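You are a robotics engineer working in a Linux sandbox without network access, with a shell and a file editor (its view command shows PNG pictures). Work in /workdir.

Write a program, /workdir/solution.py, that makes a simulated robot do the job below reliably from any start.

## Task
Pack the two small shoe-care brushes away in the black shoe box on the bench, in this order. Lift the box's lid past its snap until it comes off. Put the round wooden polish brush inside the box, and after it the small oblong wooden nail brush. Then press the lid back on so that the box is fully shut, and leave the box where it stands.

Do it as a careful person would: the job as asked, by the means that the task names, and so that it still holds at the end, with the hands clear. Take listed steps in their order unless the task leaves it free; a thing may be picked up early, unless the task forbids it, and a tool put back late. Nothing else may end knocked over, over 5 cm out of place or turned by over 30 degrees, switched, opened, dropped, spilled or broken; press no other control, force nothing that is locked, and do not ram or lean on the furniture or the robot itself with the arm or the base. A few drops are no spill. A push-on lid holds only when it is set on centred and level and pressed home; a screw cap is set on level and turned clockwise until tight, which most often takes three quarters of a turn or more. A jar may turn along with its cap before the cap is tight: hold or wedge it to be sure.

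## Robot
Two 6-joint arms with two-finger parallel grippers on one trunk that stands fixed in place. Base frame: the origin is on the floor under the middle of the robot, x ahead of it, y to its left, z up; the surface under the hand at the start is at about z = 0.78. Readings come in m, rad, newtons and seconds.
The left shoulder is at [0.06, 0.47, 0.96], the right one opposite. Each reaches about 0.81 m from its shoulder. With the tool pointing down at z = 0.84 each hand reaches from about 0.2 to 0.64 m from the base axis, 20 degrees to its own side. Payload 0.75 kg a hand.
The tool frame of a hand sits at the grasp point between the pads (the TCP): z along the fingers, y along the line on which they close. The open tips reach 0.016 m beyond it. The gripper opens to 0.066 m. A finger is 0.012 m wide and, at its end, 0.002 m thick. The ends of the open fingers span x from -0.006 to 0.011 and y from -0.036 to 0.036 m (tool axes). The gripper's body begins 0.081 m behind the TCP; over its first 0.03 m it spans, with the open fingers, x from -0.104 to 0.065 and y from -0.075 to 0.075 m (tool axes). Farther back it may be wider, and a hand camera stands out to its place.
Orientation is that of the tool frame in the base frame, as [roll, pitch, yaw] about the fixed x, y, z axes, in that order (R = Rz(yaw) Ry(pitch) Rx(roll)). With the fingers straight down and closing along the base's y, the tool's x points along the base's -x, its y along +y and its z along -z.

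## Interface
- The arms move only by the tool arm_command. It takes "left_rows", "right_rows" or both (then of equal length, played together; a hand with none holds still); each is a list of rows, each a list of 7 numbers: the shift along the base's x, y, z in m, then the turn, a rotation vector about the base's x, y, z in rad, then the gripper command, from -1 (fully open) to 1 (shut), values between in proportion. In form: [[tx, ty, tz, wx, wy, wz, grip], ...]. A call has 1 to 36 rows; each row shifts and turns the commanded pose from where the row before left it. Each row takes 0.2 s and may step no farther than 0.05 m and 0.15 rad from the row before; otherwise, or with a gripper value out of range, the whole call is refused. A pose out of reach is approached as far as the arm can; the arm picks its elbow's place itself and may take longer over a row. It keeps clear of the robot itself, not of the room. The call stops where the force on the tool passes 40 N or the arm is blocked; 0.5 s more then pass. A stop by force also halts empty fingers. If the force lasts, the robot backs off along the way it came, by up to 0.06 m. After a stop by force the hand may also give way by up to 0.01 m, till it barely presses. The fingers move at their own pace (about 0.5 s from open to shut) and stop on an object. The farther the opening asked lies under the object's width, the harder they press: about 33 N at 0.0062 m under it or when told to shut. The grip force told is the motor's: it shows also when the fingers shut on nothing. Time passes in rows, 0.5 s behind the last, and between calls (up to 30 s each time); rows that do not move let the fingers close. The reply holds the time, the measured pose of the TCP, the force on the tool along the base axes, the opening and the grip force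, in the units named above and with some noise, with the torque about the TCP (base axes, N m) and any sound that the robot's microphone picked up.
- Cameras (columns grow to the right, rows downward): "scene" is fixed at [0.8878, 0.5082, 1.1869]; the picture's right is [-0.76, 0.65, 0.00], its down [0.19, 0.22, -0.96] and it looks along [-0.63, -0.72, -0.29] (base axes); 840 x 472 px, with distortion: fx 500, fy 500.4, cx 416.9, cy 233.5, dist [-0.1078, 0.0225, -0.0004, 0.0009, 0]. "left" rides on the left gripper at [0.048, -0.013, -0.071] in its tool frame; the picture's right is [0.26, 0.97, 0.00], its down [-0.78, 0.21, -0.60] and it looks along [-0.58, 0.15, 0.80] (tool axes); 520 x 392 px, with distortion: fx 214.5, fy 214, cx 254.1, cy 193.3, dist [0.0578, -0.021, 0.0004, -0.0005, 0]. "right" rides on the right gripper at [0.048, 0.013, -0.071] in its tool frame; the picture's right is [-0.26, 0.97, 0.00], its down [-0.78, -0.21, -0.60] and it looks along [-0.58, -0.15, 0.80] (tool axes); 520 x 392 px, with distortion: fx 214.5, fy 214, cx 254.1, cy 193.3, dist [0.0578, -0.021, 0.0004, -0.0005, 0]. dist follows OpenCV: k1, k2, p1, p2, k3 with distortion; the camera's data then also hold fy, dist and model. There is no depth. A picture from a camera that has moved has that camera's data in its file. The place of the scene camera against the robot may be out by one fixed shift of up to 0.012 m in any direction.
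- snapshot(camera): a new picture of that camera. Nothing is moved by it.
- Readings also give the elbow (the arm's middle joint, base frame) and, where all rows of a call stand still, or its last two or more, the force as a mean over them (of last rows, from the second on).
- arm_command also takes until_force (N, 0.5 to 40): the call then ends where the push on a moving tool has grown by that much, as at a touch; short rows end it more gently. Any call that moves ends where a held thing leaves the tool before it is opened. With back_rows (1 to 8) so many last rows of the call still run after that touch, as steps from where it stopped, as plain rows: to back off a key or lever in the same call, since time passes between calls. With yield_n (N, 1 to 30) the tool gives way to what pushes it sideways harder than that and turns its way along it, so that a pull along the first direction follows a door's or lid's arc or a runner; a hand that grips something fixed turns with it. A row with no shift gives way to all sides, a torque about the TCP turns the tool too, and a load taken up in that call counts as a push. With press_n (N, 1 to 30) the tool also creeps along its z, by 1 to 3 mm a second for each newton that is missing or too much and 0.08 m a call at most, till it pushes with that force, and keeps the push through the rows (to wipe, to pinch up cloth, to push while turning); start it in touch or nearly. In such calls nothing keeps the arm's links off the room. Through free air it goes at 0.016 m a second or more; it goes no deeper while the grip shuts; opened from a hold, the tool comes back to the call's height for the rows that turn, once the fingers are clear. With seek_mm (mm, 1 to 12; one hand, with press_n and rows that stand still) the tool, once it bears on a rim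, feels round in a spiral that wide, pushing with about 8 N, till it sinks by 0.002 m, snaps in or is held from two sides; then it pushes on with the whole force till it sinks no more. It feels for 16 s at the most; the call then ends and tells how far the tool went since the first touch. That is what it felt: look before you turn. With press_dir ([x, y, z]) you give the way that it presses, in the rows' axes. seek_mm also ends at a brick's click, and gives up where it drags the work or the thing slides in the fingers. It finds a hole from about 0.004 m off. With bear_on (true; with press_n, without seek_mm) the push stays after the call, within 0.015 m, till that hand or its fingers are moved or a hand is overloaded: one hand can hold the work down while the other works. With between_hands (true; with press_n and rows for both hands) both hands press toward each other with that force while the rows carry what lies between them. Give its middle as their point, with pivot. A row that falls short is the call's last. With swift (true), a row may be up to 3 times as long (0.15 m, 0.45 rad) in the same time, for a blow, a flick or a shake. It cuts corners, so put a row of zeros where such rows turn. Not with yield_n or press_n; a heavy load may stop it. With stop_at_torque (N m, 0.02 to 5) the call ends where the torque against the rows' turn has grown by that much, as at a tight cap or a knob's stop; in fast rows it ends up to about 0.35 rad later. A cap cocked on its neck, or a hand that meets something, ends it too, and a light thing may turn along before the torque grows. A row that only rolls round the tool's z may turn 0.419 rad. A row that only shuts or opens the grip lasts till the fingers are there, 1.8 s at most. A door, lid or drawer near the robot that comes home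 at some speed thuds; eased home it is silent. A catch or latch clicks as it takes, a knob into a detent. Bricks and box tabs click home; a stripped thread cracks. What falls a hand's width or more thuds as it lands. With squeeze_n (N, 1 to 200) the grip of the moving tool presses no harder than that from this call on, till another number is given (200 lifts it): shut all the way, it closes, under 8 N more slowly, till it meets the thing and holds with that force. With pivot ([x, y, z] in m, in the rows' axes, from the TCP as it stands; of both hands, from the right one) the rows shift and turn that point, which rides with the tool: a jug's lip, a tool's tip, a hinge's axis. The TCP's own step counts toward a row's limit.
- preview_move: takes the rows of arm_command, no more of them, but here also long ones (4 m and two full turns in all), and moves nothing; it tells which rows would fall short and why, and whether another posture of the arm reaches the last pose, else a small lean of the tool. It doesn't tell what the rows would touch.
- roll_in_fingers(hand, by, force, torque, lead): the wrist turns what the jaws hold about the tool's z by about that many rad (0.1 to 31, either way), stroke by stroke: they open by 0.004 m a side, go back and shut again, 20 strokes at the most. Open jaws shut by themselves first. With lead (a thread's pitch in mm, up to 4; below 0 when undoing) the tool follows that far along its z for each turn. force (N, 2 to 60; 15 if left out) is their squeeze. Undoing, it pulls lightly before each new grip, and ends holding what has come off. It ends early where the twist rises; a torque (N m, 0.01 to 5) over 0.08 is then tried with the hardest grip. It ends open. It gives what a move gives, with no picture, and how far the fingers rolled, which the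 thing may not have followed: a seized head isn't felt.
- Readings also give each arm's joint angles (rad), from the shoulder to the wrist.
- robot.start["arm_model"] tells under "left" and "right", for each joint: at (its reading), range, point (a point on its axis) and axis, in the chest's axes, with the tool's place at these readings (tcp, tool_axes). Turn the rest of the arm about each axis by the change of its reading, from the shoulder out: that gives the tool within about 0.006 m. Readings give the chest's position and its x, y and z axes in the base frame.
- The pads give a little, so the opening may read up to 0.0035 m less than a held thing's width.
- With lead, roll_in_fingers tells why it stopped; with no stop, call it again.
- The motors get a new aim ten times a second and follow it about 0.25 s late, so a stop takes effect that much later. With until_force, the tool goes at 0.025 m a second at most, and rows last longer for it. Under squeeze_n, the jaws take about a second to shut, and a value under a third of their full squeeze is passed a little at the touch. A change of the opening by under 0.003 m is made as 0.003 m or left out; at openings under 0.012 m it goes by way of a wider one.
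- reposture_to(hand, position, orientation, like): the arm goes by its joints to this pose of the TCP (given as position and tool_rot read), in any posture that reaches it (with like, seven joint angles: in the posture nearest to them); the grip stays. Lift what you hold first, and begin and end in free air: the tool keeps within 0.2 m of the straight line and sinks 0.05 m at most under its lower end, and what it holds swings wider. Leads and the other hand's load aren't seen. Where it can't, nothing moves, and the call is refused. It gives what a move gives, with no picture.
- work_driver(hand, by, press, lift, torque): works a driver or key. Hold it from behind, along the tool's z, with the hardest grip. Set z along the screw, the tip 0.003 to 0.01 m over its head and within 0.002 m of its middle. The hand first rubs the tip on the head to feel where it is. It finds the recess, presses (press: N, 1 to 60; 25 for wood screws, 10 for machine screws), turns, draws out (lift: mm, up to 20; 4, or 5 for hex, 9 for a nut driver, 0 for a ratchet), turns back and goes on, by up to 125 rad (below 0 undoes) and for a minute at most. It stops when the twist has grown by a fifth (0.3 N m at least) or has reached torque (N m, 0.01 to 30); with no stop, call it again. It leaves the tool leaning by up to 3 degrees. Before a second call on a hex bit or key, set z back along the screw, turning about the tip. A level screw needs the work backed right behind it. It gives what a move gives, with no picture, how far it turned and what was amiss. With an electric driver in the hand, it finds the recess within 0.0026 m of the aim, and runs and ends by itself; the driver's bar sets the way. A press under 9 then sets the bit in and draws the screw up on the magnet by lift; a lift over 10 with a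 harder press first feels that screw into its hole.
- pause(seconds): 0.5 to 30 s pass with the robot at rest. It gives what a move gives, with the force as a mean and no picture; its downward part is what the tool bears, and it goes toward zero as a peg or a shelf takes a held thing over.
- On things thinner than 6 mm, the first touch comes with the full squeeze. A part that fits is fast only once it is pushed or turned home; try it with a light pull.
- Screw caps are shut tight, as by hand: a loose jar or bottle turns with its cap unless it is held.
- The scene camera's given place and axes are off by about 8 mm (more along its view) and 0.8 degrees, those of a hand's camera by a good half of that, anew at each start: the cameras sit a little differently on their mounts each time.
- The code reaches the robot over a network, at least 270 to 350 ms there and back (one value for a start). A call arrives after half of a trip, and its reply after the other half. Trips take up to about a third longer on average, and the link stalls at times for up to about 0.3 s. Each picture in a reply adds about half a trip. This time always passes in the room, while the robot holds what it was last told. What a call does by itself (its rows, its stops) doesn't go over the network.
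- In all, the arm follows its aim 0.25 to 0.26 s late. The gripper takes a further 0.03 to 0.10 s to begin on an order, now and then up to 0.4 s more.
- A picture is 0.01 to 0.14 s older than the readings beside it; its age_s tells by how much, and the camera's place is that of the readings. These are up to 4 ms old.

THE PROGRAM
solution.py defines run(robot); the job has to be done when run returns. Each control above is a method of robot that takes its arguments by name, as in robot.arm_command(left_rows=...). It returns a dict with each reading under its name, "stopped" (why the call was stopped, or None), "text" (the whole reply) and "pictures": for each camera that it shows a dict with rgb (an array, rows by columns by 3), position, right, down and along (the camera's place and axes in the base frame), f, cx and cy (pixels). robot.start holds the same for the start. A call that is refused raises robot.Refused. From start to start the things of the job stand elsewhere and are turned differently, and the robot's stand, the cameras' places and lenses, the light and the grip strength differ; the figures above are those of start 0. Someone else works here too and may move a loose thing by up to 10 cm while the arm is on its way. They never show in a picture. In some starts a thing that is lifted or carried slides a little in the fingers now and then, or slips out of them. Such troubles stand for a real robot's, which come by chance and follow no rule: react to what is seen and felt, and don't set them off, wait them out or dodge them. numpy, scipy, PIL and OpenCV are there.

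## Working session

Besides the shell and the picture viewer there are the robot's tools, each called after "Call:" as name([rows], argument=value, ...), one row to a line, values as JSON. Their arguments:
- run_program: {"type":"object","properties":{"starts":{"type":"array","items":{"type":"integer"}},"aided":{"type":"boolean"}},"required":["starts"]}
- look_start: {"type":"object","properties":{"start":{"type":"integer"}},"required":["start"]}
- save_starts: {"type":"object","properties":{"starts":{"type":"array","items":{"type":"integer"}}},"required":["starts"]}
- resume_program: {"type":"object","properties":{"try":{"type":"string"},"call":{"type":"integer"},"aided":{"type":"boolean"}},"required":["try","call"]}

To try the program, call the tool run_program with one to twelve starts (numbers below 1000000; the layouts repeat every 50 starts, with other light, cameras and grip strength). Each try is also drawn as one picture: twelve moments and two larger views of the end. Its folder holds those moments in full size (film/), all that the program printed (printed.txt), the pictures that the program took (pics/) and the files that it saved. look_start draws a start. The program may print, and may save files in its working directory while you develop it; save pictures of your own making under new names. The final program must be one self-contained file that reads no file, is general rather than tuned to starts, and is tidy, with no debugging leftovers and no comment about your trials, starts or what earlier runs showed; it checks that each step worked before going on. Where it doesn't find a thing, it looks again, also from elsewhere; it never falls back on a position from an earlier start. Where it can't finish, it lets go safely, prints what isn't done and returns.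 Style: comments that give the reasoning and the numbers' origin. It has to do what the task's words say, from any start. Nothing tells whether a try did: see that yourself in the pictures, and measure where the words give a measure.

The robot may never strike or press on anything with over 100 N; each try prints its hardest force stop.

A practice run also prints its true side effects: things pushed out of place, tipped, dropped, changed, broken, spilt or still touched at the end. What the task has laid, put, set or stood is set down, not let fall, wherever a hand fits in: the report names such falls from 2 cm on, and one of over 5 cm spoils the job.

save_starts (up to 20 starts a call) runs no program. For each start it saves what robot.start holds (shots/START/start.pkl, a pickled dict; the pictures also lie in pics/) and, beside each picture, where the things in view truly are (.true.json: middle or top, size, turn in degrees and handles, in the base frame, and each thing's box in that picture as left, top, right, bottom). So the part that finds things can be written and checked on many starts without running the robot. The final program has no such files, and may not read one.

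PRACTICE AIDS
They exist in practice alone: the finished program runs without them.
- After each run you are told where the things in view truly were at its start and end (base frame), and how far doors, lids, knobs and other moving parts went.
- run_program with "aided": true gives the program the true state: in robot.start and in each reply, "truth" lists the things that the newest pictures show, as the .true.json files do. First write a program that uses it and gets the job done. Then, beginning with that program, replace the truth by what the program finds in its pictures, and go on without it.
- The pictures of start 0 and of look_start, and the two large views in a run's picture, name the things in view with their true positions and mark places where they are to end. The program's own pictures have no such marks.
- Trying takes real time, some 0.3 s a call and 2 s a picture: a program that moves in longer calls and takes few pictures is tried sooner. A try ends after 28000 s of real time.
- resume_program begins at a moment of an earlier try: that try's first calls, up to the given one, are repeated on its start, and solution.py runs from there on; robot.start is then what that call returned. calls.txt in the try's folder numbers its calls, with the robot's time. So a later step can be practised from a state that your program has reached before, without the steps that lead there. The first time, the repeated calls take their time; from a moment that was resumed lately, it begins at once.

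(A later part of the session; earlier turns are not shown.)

View /workdir/dev/o.png

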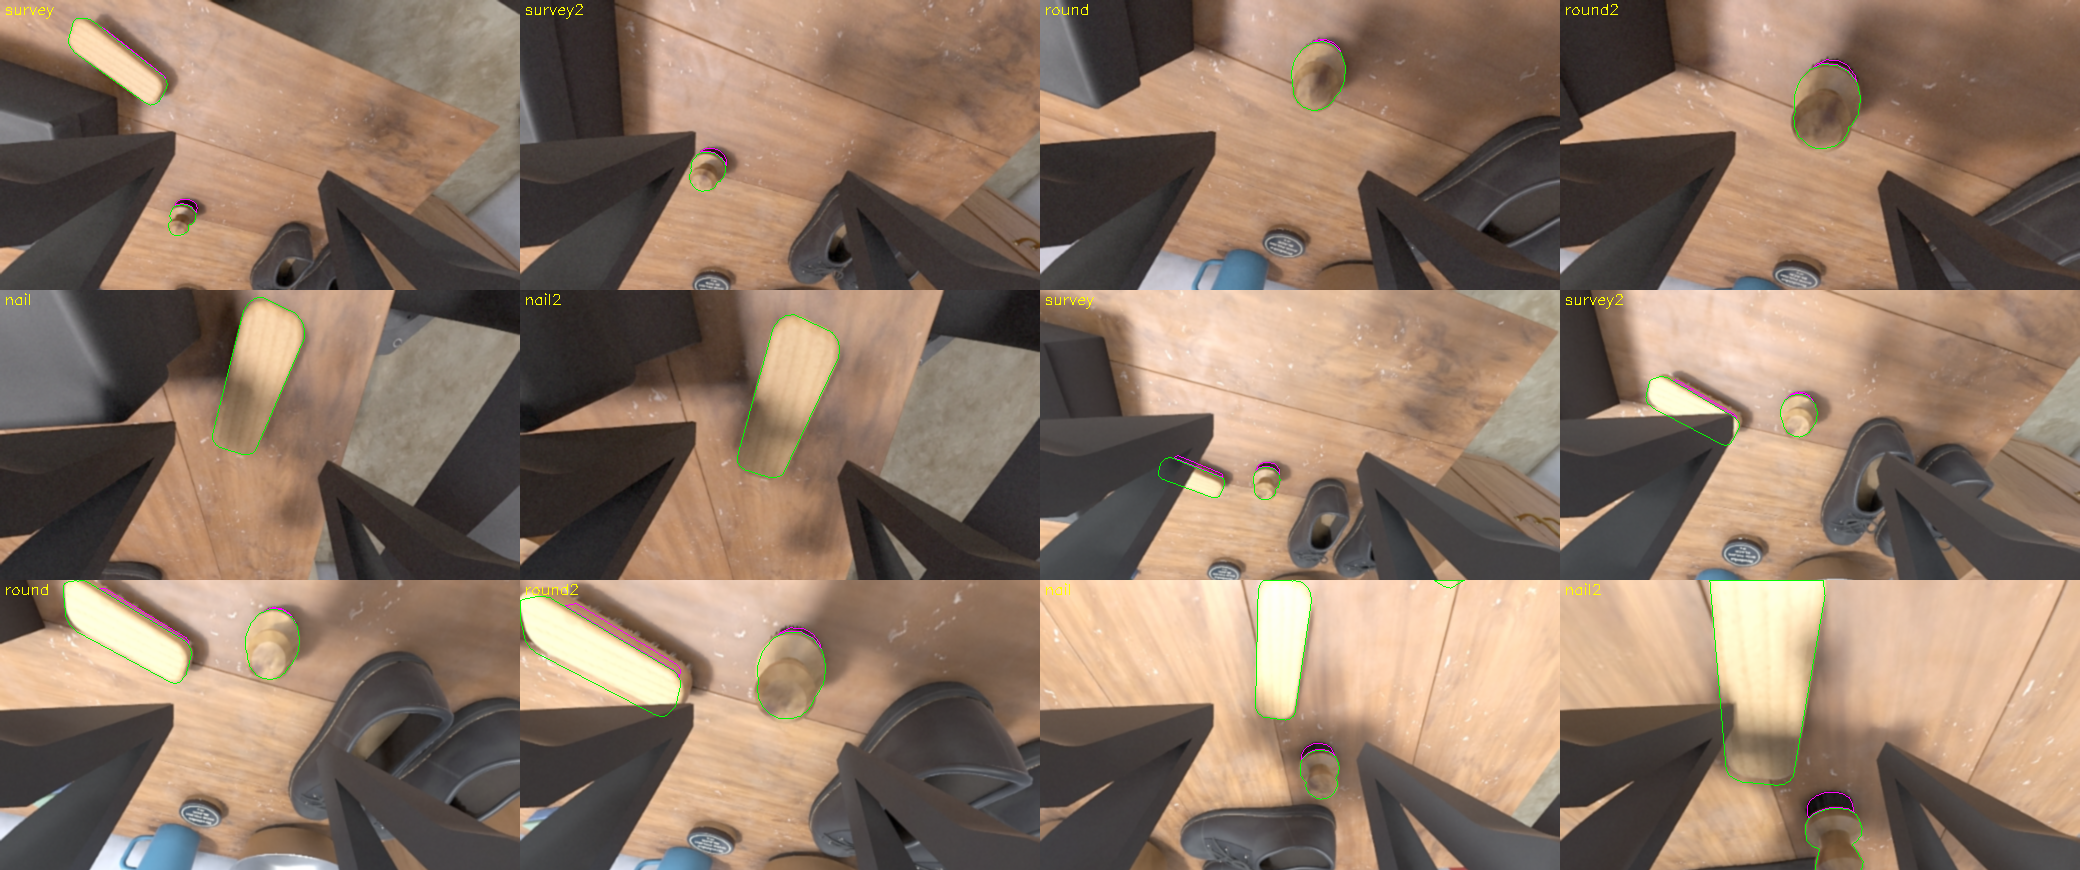

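```bash
cd /workdir; ls; ls src dev runs; wc -l src/*.py
```

```text
__pycache__
dev
pics
runs
shots
solution.py
src
start0
dev:
__pycache__
an.py
camerr.py
d1.py
d2.py
e1.py
e10.py
e11.py
e2.py
e3.py
e4.py
e5.py
e6.py
e7.py
e8.py
e9.py
env.py
g1.py
g2.py
ikt.py
kin.py
lib0.py
m0.png
m1.png
mk.sh
mont.py
o.png
p1.py
p2.py
r1.py
r2.py
replay.py
v1.py
v2.py
v3.py
v4.py
v5.py
v6.py
v7.py
v8.py
v9.py
wrap.py

runs:
002_start1
003_start1
004_start12
005_start12
006_start12
007_start12
008_start12
009_start12
010_start12
011_start3
011_start5
012_start0
012_start10
012_start13
012_start14
012_start2
012_start4
012_start6
012_start7
013_start2
014_start14
015_start12
016_start12
017_start12
018_start12
019_start0
019_start1
019_start12

src:
a_geom.py
b_arm.py
c_view.py
d_things.py
e_brush.py
f_plan.py
g_eyes.py
h_job.py
   69 src/a_geom.py
  204 src/b_arm.py
  229 src/c_view.py
   34 src/d_things.py
  148 src/e_brush.py
  132 src/f_plan.py
  159 src/g_eyes.py
  391 src/h_job.py
 1366 total
```

```bash
cd /workdir; cat src/a_geom.py src/b_arm.py src/d_things.py
```

```text
import itertools
from collections import namedtuple

import cv2
import numpy as np
from scipy.ndimage import gaussian_filter1d
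from scipy.spatial.transform import Rotation

X, Y, Z = np.eye(3)


def unit(v):
    return np.asarray(v, float) / np.linalg.norm(v)


def units(vectors):
    return vectors / np.linalg.norm(vectors, axis=-1, keepdims=True)


def dots(a, b):
    return np.sum(a * b, -1)


def turn(axis, degrees):
    return Rotation.from_rotvec(unit(axis) * np.radians(degrees)).as_matrix()


def exp(rotvec):
    return Rotation.from_rotvec(rotvec).as_matrix()


def log(matrix):
    return Rotation.from_matrix(matrix).as_rotvec()


class Pose:
    """A rigid frame: origin p, axes in the columns of R."""

    def __init__(self, p=(0, 0, 0), R=np.eye(3)):
        self.p, self.R = np.array(p, float), np.array(R, float)

    def __mul__(self, other):
        return Pose(self.at(other.p), self.R @ other.R)

    def at(self, points):
        return np.asarray(points, float) @ self.R.T + self.p

    def inverse(self):
        return Pose(-self.p @ self.R, self.R.T)

    def shifted(self, shift):
        return Pose(self.p + shift, self.R)

    def turned(self, R, about):
        return Pose(about + R @ (self.p - about), R @ self.R)

    def plus(self, step):
        """step: a shift and a rotation vector about the origin, both in the outer axes."""
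        return Pose(self.p + step[:3], exp(step[3:]) @ self.R)

    def minus(self, other):
        return np.r_[self.p - other.p, log(self.R @ other.R.T)]


def tool_axes(fingers, closing):
    """Tool orientation from the way the fingers point (z) and the line they close on (y)."""
    z = unit(fingers)
    y = unit(np.asarray(closing, float) - z * np.dot(closing, z))
    return np.c_[np.cross(y, z), y, z]


# ---------------------------------------------------------------- arms

FULL_OPENING = 0.066
TIP = np.array([0.0045, 0, 0.016])          # midway between the ends of the fingers, in tool axes
DOWN = tool_axes(-Z, Y)
# The wrist gets 0.606 m from the shoulder; an arm stretched that far can no longer be steered.
REACH = 0.594
# A joint stands still until its command leads it by this much (rad, shoulder to wrist);
# measured by turning each joint to and fro in small steps.
DEAD_BAND = np.array([0.003, 0.019, 0.008, 0.005, 0.006, 0.006])
STIFFNESS = np.array([135, 350, 450, 100, 180, 60])     # N m a radian, from pressing on the bench
STIR = 0.003           # a joint's turn (rad) over which the lead swings to its other side


class Arm:
    """One arm: kinematics, and commands that lead the wanted pose by the joints' friction."""

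    def __init__(self, side, start):
        self.side = side
        model = start["arm_model"][side]
        chest = Pose(start["chest position"], np.array(start["chest axes"]).T)
        self.joints = [j for j, axis in enumerate(model["axis"]) if any(axis)]
        self.axes = [unit(chest.R @ model["axis"][j]) for j in self.joints]
        self.points = [chest.at(model["point"][j]) for j in self.joints]
        self.q_model = np.array(model["at"])[self.joints]
        self.limits = np.array(model["range"])[self.joints].T
        self.tool_model = chest * Pose(model["tcp"], exp(log(np.array(model["tool_axes"]).T)))
        self.shoulder, self.wrist = self.points[1], self.tool_model.inverse().at(self.points[4])
        self.read(start)
        self.command = self.reading
        self.sag = np.zeros(6)       # what the command leads by beyond friction, learnt on the way
        self.offset = np.zeros(6)    # true joint angles minus read ones, as the cameras show them
        self.push = np.zeros(3)      # force asked for
        self.gap = FULL_OPENING      # opening asked for
        self.load = None             # pose of what the fingers hold, in the tool frame

    def read(self, reply):
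        value = lambda name: np.array(reply[f"{self.side}_{name}"], float)
        self.reading = Pose(value("position"), Rotation.from_euler("xyz", value("tool_rot")).as_matrix())
        self.q = value("joint angles")[self.joints]
        self.opening = float(value("opening"))
        self.grip_force = float(value("gripper_force"))
        self.force = value("contact_force")
        self.J = self.forward(self.q)[1]

    @property
    def pose(self):
        return self.reading.plus(self.J @ self.offset)

    def forward(self, q):
        """Tool pose and Jacobian at joint angles q."""
        link, axes, points = Pose(), [], []
        for axis, point, angle in zip(self.axes, self.points, q - self.q_model):
            axes.append(link.R @ axis)
            points.append(link.at(point))
            link = link * Pose().turned(exp(axis * angle), point)
        tool = link * self.tool_model
        return tool, np.c_[np.cross(axes, tool.p - np.array(points)), axes].T

    def solve(self, pose, q):
        """Joint angles near q for a pose, their Jacobian, and whether they reach it."""
        for _ in range(30):
            tool, J = self.forward(q)
            miss = pose.minus(tool)
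            if np.abs(miss).max() < 1e-4:
                return q, J, bool(np.all((q > self.limits[0] + 0.1) & (q < self.limits[1] - 0.1)))
            q = q + np.clip(np.linalg.solve(J.T @ J + 1e-5 * np.eye(6), J.T @ miss), -0.3, 0.3)
            q[2] = max(q[2], 0.1)                           # the elbow bends one way only
            q[5] = (q[5] + np.pi) % (2 * np.pi) - np.pi     # the hand rolls half a turn either way
        return q, J, False

    def stretch(self, p, R):
        """Distance from shoulder to wrist for tool positions p and orientation R."""
        return np.linalg.norm(p + R @ self.wrist - self.shoulder, axis=-1)

    def within_reach(self, pose):
        """The pose, with the fingers leaning away from the shoulder as far as is needed."""
        axis = np.cross(pose.R[:, 2], pose.p - self.shoulder)
        for _ in range(80):
            if self.stretch(pose.p, pose.R) <= REACH:
                break
            pose = Pose(pose.p, turn(axis, 0.5) @ pose.R)
        return pose

    def route(self, *goals):
        """Straight ways to the goals, on which the hand turns as its joints' ranges allow."""
        path, q, p = [], self.q, self.pose.p
        for goal in map(self.within_reach, goals):
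            q_goal = self.solve(goal, q)[0]
            n = int(np.abs(q_goal - q).max() / 0.6) + 1
            path += [Pose(p + (goal.p - p) * k / n, self.forward(q + (q_goal - q) * k / n)[0].R)
                     for k in range(1, n)] + [goal]
            q, p = q_goal, goal.p
        return path

    def commands(self, path, push):
        """Commanded poses that make the hand follow the true poses of `path`.

        Each joint's command is put a dead band ahead of it on the side toward which it has to
        turn, and farther by what the force `push` takes, which sets in evenly along the path.
        """
        q, J, _ = self.solve(self.reading, self.q)
        lead = np.linalg.lstsq(J, self.command.minus(self.reading), rcond=1e-3)[0] - self.sag
        lead = np.clip(lead - self.push @ J[:3] / STIFFNESS, -DEAD_BAND, DEAD_BAND)
        result = []
        for pose, force in zip(path, np.linspace(self.push, push, len(path) + 1)[1:]):
            pose = self.within_reach(pose)
            J = self.solve(pose.plus(-J @ self.offset), q)[1]
            pose = self.within_reach(pose.plus(-J @ self.offset))
            q_next, J, _ = self.solve(pose, q)
            lead = np.clip(lead + 2 * DEAD_BAND * (q_next - q) / STIR, -DEAD_BAND, DEAD_BAND)
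            q = q_next
            result.append(pose.plus(J @ (lead + self.sag + force @ J[:3] / STIFFNESS)))
        self.lead, self.push = lead, np.array(push, float)
        return result

    def learn_sag(self):
        """After a move through free air, what the command leads by beyond friction is sag."""
        J = self.forward(self.q)[1]
        sag = np.linalg.lstsq(J, self.command.minus(self.reading), rcond=1e-3)[0] - self.lead
        self.sag += 0.7 * (np.clip(sag, -0.05, 0.05) - self.sag)


def between(start, goals, step, swing, least=1):
    """Poses from start through the goals, at most `step` m and `swing` rad apart."""
    path = []
    for goal in goals:
        way = goal.minus(start)
        n = max(int(max(np.linalg.norm(way[:3]) / step, np.linalg.norm(way[3:]) / swing)) + 1, least)
        path += [start.plus(way * k / n) for k in range(1, n + 1)]
        start = goal
    return path


class Setback(Exception):
    """A step did not work this time."""


class Body:
    """Both arms, moved along paths of true poses."""

    def __init__(self, robot):
        self.robot = robot
        self.left, self.right = Arm("left", robot.start), Arm("right", robot.start)
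        self.arms = (self.left, self.right)
        self.sounds = ""

    def take(self, reply):
        self.sounds += " ".join(line for line in reply["text"].splitlines() if line.startswith("heard"))
        for arm in self.arms:
            arm.read(reply)
            # Nothing that is carried here is under 0.02 m thick.
            if arm.opening < 0.018:
                arm.load = None

    def play(self, commands, rest=0):
        """Send commanded poses, one list for each arm that moves."""
        rows = {}
        for arm, poses in commands.items():
            # Rows are limited to 0.05 m and 0.15 rad.
            poses = between(arm.command, poses, 0.048, 0.145)
            grip = float(np.clip(1 - 2 * arm.gap / FULL_OPENING, -1, 1))
            rows[arm] = [[*map(float, b.minus(a)), grip] for a, b in zip([arm.command] + poses, poses)]
            arm.command = poses[-1]
        count = max(map(len, rows.values())) + rest
        for own in rows.values():
            own += [[0.0] * 6 + own[-1][6:]] * (count - len(own))
        for k in range(0, count, 36):
            reply = self.robot.arm_command(**{f"{arm.side}_rows": own[k:k + 36] for arm, own in rows.items()})
            self.take(reply)
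            if reply["stopped"] or "as far as the arm can" in reply["text"]:
                for arm in rows:
                    arm.command, arm.push = arm.reading, np.zeros(3)
                raise Setback(reply["stopped"] or "a pose was out of reach")

    def move(self, goals, step=0.03, swing=0.11, least=1, push=None, touching=False, rest=0):
        """Move arms through their goals ({arm: pose or poses}), `step` m and `swing` rad a row."""
        commands = {}
        for arm, poses in goals.items():
            path = between(arm.pose, poses if isinstance(poses, list) else [poses], step, swing, least)
            commands[arm] = arm.commands(path, (push or {}).get(arm, np.zeros(3)))
        self.play(commands, rest)
        if not (touching or push):
            for arm in goals:
                arm.learn_sag()

    def settle(self, goals, within=0.0015, **options):
        """Move, then correct until the readings agree with the goals."""
        self.move(goals, **options)
        ends = {arm: arm.within_reach(poses[-1] if isinstance(poses, list) else poses)
                for arm, poses in goals.items()}
        for _ in range(3):
            # A turn counts as the shift it gives 0.15 m away.
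            off = {arm: pose for arm, pose in ends.items()
                   if np.linalg.norm(pose.minus(arm.pose) * [1, 1, 1, .15, .15, .15]) > within}
            if not off:
                break
            self.move(off)

    def set_gap(self, arm, gap):
        arm.gap, arm.load = gap, None
        self.play({arm: [arm.command]}, rest=2)


# ---------------------------------------------------------------- what the things look like

BENCH = 0.78
BOX = np.array([0.191, 0.311, 0.116])       # across, along, high
LID = np.array([0.199, 0.319, 0.036])
SHUT = Pose([0, 0, 0.102])                  # middle of the shut lid over the box's foot
BOX_PART = (cuboid(BOX, [0, 0, BOX[2] / 2]), 0.0)
LID_PART = (cuboid(LID), 0.004)
SHUT_PARTS = BOX_PART, (cuboid(LID, SHUT.p), 0.004)

# Sections through a finger, fitted to its outline in the hand cameras: z, then the range of
# x, then the range of y beyond half the opening (tool axes).
FINGER = [(0.016, -0.0002, 0.0092, 0.0, 0.002), (-0.02, -0.0126, 0.0166, 0.0033, 0.0172),
          (-0.065, -0.027, 0.030, 0.005, 0.034)]


def finger_parts(opening, piece):
    sections = FINGER[piece:piece + 2]
    return [(np.array([[sections[k][1 + i], side * (opening / 2 + sections[k][3 + j]), sections[k][0]]
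                       for i, j, k in SIDES]), 0.0) for side in (-1, 1)]


def span(x, y, z):
    return np.array([[x[i], y[j], z[k]] for i, j, k in SIDES])


# The hand behind the fingers (tool axes): rail, camera, housing, wrist.
HAND = [span((-0.025, 0.025), (-0.075, 0.075), (-0.076, -0.095)),
        span((0.025, 0.065), (-0.026, 0.026), (-0.069, -0.09)),
        span((-0.106, -0.05), (-0.03, 0.03), (-0.083, -0.11)),
        span((-0.03, 0.03), (-0.03, 0.03), (-0.095, -0.16))]
BRUSH_IN_HAND = span((-0.05, 0.055), (-0.02, 0.02), (-0.005, 0.05))
```

```bash
cd /workdir; cat src/h_job.py
```

```text
# ---------------------------------------------------------------- the job

class Failed(Exception):
    """A step did not work and cannot be made good."""


def at_tip(point, R):
    """The hand pose that puts the middle of the finger ends at a point."""
    return Pose(np.asarray(point) - R @ TIP, R)


def slanting(degrees, closing):
    """Tool axes for fingers that point along +y, so many degrees downward."""
    return tool_axes(turn(X, -degrees) @ Y, closing)


def apart(a, b):
    return np.linalg.norm((a - b)[:2])


HIGH = 1.0              # at this height a hand and what it holds pass over the box
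# The right hand's pinch on the lid's right end, in the lid's frame. Slanted by 8 degrees the
# upper finger gets past the rounded edge while the lower one ends at the box's wall.
PINCH = Pose([0, -BOX[1] / 2 - 0.0125, 0.003], slanting(8, Z))
# Where the left camera sees all of the box between and above its fingers, in the box's frame.
OVERVIEW = Pose([-0.1, 0.08, 0.3], leaning(-20, 0, 0))
# Places from which the left camera searches the bench; the first one shows nearly all of it.
LOOKOUTS = [(0.25, 0.2), (0.33, 0.29), (0.33, 0.11), (0.45, 0.2), (0.25, 0.36), (0.45, 0.34), (0.27, 0.0)]


class Job:
    def __init__(self, robot):
        self.body = Body(robot)
        self.left, self.right = self.body.arms
        self.eyes = Eyes(self.body)
        self.snapped = True     # whether the lid's snap holds
        self.lid = None         # where the lid lies, when it is neither held nor on its seat
        self.packed = {}        # the brushes in the box, with their poses in its frame

    @property
    def box(self):
        return self.eyes.box

    def shoot(self, *arms):
        return [self.eyes.shoot(arm) for arm in arms or self.body.arms]

    def travel(self, goals):
        """Take hands to their goals by way of a safe height."""
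        routes = {}
        for arm, goal in goals.items():
            ends = [pose.shifted(Z * max(HIGH - pose.p[2], 0)) for pose in (arm.pose, goal)]
            routes[arm] = arm.route(*ends, goal)
        self.body.move(routes, step=0.04, swing=0.14)

    def draw_back(self, *arms):
        """Take hands that reach in from the side away from the box, gently at first."""
        for way, step in ((0.012, 0.003), (0.05, 0.02)):
            self.body.move({arm: arm.pose.shifted(-way * unit(arm.pose.R[:, 2] * [1, 1, 0])) for arm in arms},
                           step=step, touching=True)
        self.eyes.box_may_have_moved(0.008, 0.04)
        for arm in arms:
            arm.gap = FULL_OPENING

    def insist(self, step, tries):
        for attempt in range(tries):
            try:
                return step(attempt)
            except Setback as setback:
                trouble = setback
                print(f"Setback: {trouble}")
        raise Failed(trouble)

    # ------------------------------------------------------------ the box

    def find_box(self, shots):
        """Find the shut box from these shots and from others, taken beside where it seems to be."""
        for x, y, z in ((-0.12, 0.35, 0.23), (-0.2, 0.2, 0.3), (-0.1, 0.26, 0.33)):
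            found = self.eyes.find_box(shots, self.eyes.guess_box(shots))
            middle = self.box.p if found else np.array([0.5, 0, BENCH])
            # Beside the box the fingers stand out against the bare bench.
            self.travel({arm: Pose(middle + [x, side * y, z], leaning(0, 10, 0))
                         for arm, side in zip(self.body.arms, (1, -1))})
            shots = shots[-2:] + self.shoot()
            mounted = [self.eyes.fit_mount([shot for shot in shots if shot.arm is arm]) for arm in self.body.arms]
            if self.eyes.find_box(shots, self.eyes.guess_box(shots)) and all(mounted):
                return
        raise Failed("the shoe box was not found")

    def check_box(self, *arms):
        if not self.eyes.look(self.shoot(*arms), lid=self.lid):
            raise Setback("the box is not where it was")

    def pry(self, squeeze):
        """Work the lid's right end up past the snap, and tell whether that was heard to give.

        The box is lighter than the snap is strong, so it must be held down, and its walls can
        only be held by friction. The hands squeeze it from its ends just under the lid's skirt.
        The right hand then rolls about its far finger, which stays put on the wall, so that its
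        near finger rises under the skirt.
        """
        left, right = self.body.arms
        brace_R = tool_axes([0, -1, -1], X)
        pry_R = turn(Z, 3) @ slanting(25, -X)      # turned a little, so that the far finger bears

        def poses(gap, lift=0.0):
            # The skirt ends 0.084 m up, and the round brush, which may stand close by, 0.062 m.
            return {left: self.box * at_tip([0, BOX[1] / 2 + gap, 0.066 + gap], brace_R),
                    right: self.box * at_tip([0, -BOX[1] / 2 - gap, 0.066 + lift + gap / 3], pry_R)}

        self.travel(poses(0.06))
        self.check_box()
        left.gap, right.gap = 0.0, 0.03
        try:
            self.body.move(poses(0.015), step=0.015)
            self.check_box()
            self.body.settle(poses(0.003), step=0.006)
            push = {left: -squeeze * self.box.R[:, 1], right: squeeze * self.box.R[:, 1]}
            self.body.sounds = ""
            self.body.move(poses(-0.002), least=8, push=push, rest=2)
            start = poses(-0.002, 0.008)[right]
            self.body.move({right: start}, least=3, push=push, rest=1)
            far_tip = start.at([0.002, -0.016, TIP[2]])
            rolled = [start.turned(turn(self.box.R[:, 1], angle), far_tip) for angle in range(0, 55, 6)]
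            for k in (3, 6, 9):
                self.body.move({right: rolled[k - 2:k + 1]}, least=2, push=push, rest=1)
            # Rolled as far as the hand may go, the fingers spread to lift the rest of the way.
            for gap in (0.037, 0.044, 0.05):
                if "pop" not in self.body.sounds:
                    self.body.set_gap(right, gap)
            right.gap = 0.03
            self.body.move({right: rolled[6].shifted(-0.012 * Z)}, least=5, push=push)
        finally:
            self.draw_back(left, right)
        return "pop" in self.body.sounds

    # ------------------------------------------------------------ the lid

    def see_held_lid(self):
        sight = self.eyes.look(self.shoot(), spread=(0.005, 0.05))
        if not (self.right.load and sight and sight.fits(1, 25)):
            raise Setback("the lid is not seen in the hand over the box")
        self.right.load = sight.lid

    def find_lid(self):
        """Find the lid that no hand holds: self.lid is its pose, or None if it is on its seat."""
        seat = self.box * SHUT
        self.travel({self.left: self.box * OVERVIEW, self.right: seat * PINCH.shifted([0, -0.07, 0.02])})
        shots = self.shoot()
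        sight = max((self.eyes.sight(shots, lid=guess, spread=(0.012, 0.07)) for guess in (seat, self.lid or seat)),
                    key=lambda sight: sight.merit)
        if not (sight.fits(0, 10) and sight.fits(1, 25)):
            raise Setback("the lid is not seen")
        self.eyes.believe(sight)
        # A skirt that stands on the rim lifts that side by 0.032 m.
        off = (self.box * SHUT).inverse() * sight.lid
        self.lid = sight.lid if off.at(LID_PART[0])[::2, 2].max() + LID[2] / 2 > 0.014 else None

    def take_lid(self):
        """Pinch the loose lid at its right end and lift it clear of the box."""
        right = self.right

        def pinch(depth):
            return (self.lid or self.box * SHUT.shifted(0.001 * Z)) * PINCH.shifted(depth * Y)

        try:
            self.body.settle({right: pinch(-0.02)}, step=0.015)
            self.check_box(right)
            self.body.settle({right: pinch(-0.005)}, step=0.006)
            self.body.move({right: pinch(0.004)}, step=0.003, touching=True, rest=1)
            self.eyes.box_may_have_moved(0.003, 0.01)
            self.check_box()
            self.body.set_gap(right, 0.0)
            if not 0.028 < right.opening < 0.042:
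                raise Setback("the fingers missed the lid")
            right.load = right.pose.inverse() * pinch(0) * PINCH.inverse()
            # The far end droops in the pinch, and would jam on the box if it lagged behind.
            lifted = right.pose.turned(turn(self.box.R[:, 0], 3), right.pose.p).shifted(0.07 * Z)
            self.body.move({right: lifted}, step=0.008, touching=True)
            self.eyes.box_may_have_moved(0.003, 0.01)
            self.see_held_lid()
        except Setback:
            self.let_lid_go()
            raise

    def let_lid_go(self):
        if self.right.load:
            self.body.move({self.right: self.holding_lid([0, 0, 0.004])}, step=0.006, touching=True)
        self.body.set_gap(self.right, 0.05)
        self.draw_back(self.right)

    def holding_lid(self, shift, pitch=0.0, roll=0.0):
        """The right hand's pose that puts the lid so far off its seat, turned about its right end."""
        end = SHUT.at([0, -LID[1] / 2, -LID[2] / 2])
        lid = SHUT.turned(turn(X, pitch) @ turn(Y, -roll), end).shifted(shift)
        return self.box * lid * self.right.load.inverse()

    def open_box(self, attempt):
        if self.snapped:
            if attempt:
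                self.find_box([])
            # After two tries without the sound, a lift will show whether the lid is loose.
            if not self.pry((18, 24, 14)[attempt % 3]) and attempt < 2:
                raise Setback("the lid's snap did not give")
            self.snapped = "pop" not in self.body.sounds
        self.find_lid()
        self.take_lid()
        self.snapped = False
        # The lid stays in the hand: lying on the bench it would leave no edge to get under.
        self.body.move({self.right: [self.holding_lid([0, 0, 0.065]), self.holding_lid([-0.02, -0.31, 0.065])]},
                       step=0.015)

    def set_lid_on(self):
        """Lower the lid corner first, so that the box's walls guide it.

        The lower finger reaches under the skirt as far as the wall, so the lid comes down too
        far right, and too near the robot, and is moved home against the walls.
        """
        right = self.right
        self.travel({self.left: self.box * OVERVIEW})
        self.body.move({right: self.holding_lid([0, -0.02, 0.06], 3)}, step=0.02)
        self.see_held_lid()
        self.body.settle({right: self.holding_lid([-0.005, -0.012, 0.048], 6, 5)}, step=0.01, swing=0.03)
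        self.see_held_lid()
        try:
            for stage in (([-0.005, -0.012, 0.026], 6, 5), ([0.001, -0.012, 0.026], 6, 5), ([0, -0.012, 0.012], 6, 0),
                          ([0, 0, 0.012], 6, 0), ([0, 0, 0.004], 0, 0)):
                self.body.move({right: self.holding_lid(*stage)}, step=0.004, swing=0.012, touching=True)
        finally:
            self.body.set_gap(right, 0.05)
            self.draw_back(right)

    def press_lid(self):
        right = self.right

        def pose(height):
            return self.box * at_tip([0, 0, SHUT.p[2] + LID[2] / 2 + height], DOWN)

        right.gap = 0.0
        self.travel({self.left: self.box * Pose([-0.12, 0.27, 0.28], DOWN), right: pose(0.03)})
        self.body.settle({right: pose(0.004)}, step=0.008)
        self.body.sounds = ""
        try:
            for force in (5, 12, 20, 28):
                self.body.move({right: pose(0)}, least=3, push={right: -force * Z}, rest=3)
        finally:
            self.body.move({right: pose(0.1)}, step=0.015, touching=True)
            right.gap = FULL_OPENING

    def close_box(self, attempt):
        if not self.right.load:
            self.find_lid()
            if self.lid:
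                self.take_lid()
        if self.right.load:
            self.set_lid_on()
            self.find_lid()
        if self.lid:
            raise Setback("the lid sits askew")
        self.press_lid()
        self.find_lid()

    # ------------------------------------------------------------ the brushes

    def see_bench(self):
        """The left camera's view, and the brushes on the bench in it."""
        shots = self.shoot(self.left)
        self.eyes.look(shots, lid=self.lid)
        view = self.eyes.view(shots[0])
        view.cover(Block(self.box.at(BOX_PART[0])), 3)
        # The bench's near edge lies 0.25 m before the box's middle at the most, its back wall 0.4 m behind.
        return view, find_brushes(view, lambda p: 0.22 < p[0] < 0.8 and -0.3 < p[1] < 0.55)

    def search(self, brush, lookouts, hints=()):
        """Look for a brush on the bench, going close to whatever may be it.

        Returns the find and posts for what stands round it, or None.
        """
        hints, lookouts, examined, others = list(hints), list(lookouts), [], []
        while hints or lookouts:
            if hints:
                examined.append(hints.pop(0))
                away = unit((examined[-1] - self.left.shoulder) * [1, 1, 0])
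                pose = Pose([*(examined[-1] - 0.02 * away)[:2], 0.97], tool_axes(-Z, np.cross(Z, away)))
            else:
                pose = Pose([*lookouts.pop(0), 1.04], DOWN)
            self.travel({self.left: pose})
            view, finds = self.see_bench()
            for find in sorted(finds, key=lambda find: (find.brush is brush, find.contrast), reverse=True):
                spot = middle_of(find)
                sure = find.visible > 0.75 and np.linalg.norm(spot - view.camera.p) < 0.33
                if sure and find.brush is brush:
                    others += [other for other in finds if other is not find]
                    return find, [post for other in others if apart(middle_of(other), spot) > 0.035
                                  for post in posts_for(other.brush, other.pose)]
                others.append(find)
                if not sure and all(apart(spot, other) > 0.03 for other in examined + hints):
                    hints.insert(0 if find.brush is brush else len(hints), spot)
        return None

    def in_box(self):
        return Ground(self.box, [post for brush, pose in self.packed.items() for post in posts_for(brush, self.box * pose)])

    def pick(self, find, posts):
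        """Grip a brush, looking again at each stage of the way down, and lift it."""
        left, brush = self.left, find.brush
        places = Places(left, self.in_box(), find.rest.width + 0.012)

        def plan(view=None):
            # Clutter is only guessed from its outline, so it must not rule out every grip.
            for others in (posts + (clutter(view, find) if view else []), posts):
                grip = best_grip(left, find, Ground(self.box, others), places)
                if grip:
                    return grip
            raise Setback(f"the {brush.name} cannot be reached")

        def again(within):
            view, finds = self.see_bench()
            near = [new for new in finds if new.brush is brush and new.visible > 0.4
                    and apart(middle_of(new), middle_of(find)) < within]
            if not near:
                raise Setback(f"the {brush.name} is not where it was")
            return view, max(near, key=lambda new: new.contrast)

        self.travel({left: plan().shifted(0.08 * Z)})
        view, find = again(0.03)
        grip = plan(view)
        self.body.settle({left: left.route(grip.shifted(0.04 * Z))}, step=0.015)
        _, close = again(0.015)
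        grip = grip.shifted((middle_of(close) - middle_of(find)) * [1, 1, 0])
        find = close
        left.gap = min(find.rest.width + 0.024, FULL_OPENING)
        self.body.settle({left: [grip.shifted(0.025 * Z), grip]}, step=0.008, within=0.002)
        _, find = again(0.01)
        self.body.set_gap(left, 0.0)
        if abs(left.opening - find.rest.width) > 0.008:
            raise Setback(f"the fingers missed the {brush.name}")
        left.load = left.pose.inverse() * find.pose
        self.body.move({left: left.pose.shifted(0.04 * Z)}, step=0.012)

    def put(self, brush):
        """Set the held brush down in the box."""
        left, held = self.left, self.left.load
        gap = left.opening + 0.014

        def plan():
            place = Places(left, self.in_box(), gap).best(brush, held)[1]
            return place, place.shifted(Z * (HIGH - 0.015 - place.p[2]))

        self.travel({left: plan()[1]})
        self.eyes.look(self.shoot(left), lid=self.lid)
        place, above = plan()
        self.body.settle({left: left.route(above)}, within=0.003)
        self.eyes.look(self.shoot(left), lid=self.lid)
        self.body.move({left: [above, place.shifted(0.015 * Z)]}, step=0.012)
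        self.body.move({left: place}, step=0.005, touching=True)
        if not left.load:
            raise Setback(f"the {brush.name} slipped out")
        self.packed[brush] = self.box.inverse() * left.pose * held
        self.body.set_gap(left, gap)
        self.body.move({left: above}, step=0.015, touching=True)
        left.gap = FULL_OPENING

    def pack(self, brush):
        left = self.left
        if not left.load:
            if left.opening < 0.05:
                self.body.set_gap(left, min(left.opening + 0.02, FULL_OPENING))
                self.body.move({left: left.pose.shifted(Z * max(HIGH - left.pose.p[2], 0))}, step=0.02, touching=True)
            left.gap = FULL_OPENING
            found = self.search(brush, LOOKOUTS)
            if not found:
                raise Setback(f"the {brush.name} was not found")
            self.pick(*found)
        self.put(brush)

    def work(self):
        pictures = self.body.robot.start["pictures"]
        self.find_box([self.eyes.shoot(arm, pictures[arm.side]) for arm in self.body.arms])
        self.insist(self.open_box, 6)
        for brush in (ROUND, NAIL):
            self.insist(lambda attempt: self.pack(brush), 6)
        self.insist(self.close_box, 6)


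def run(robot):
    try:
        Job(robot).work()
    except Failed as failure:
        print(f"Not done: {failure}")
```

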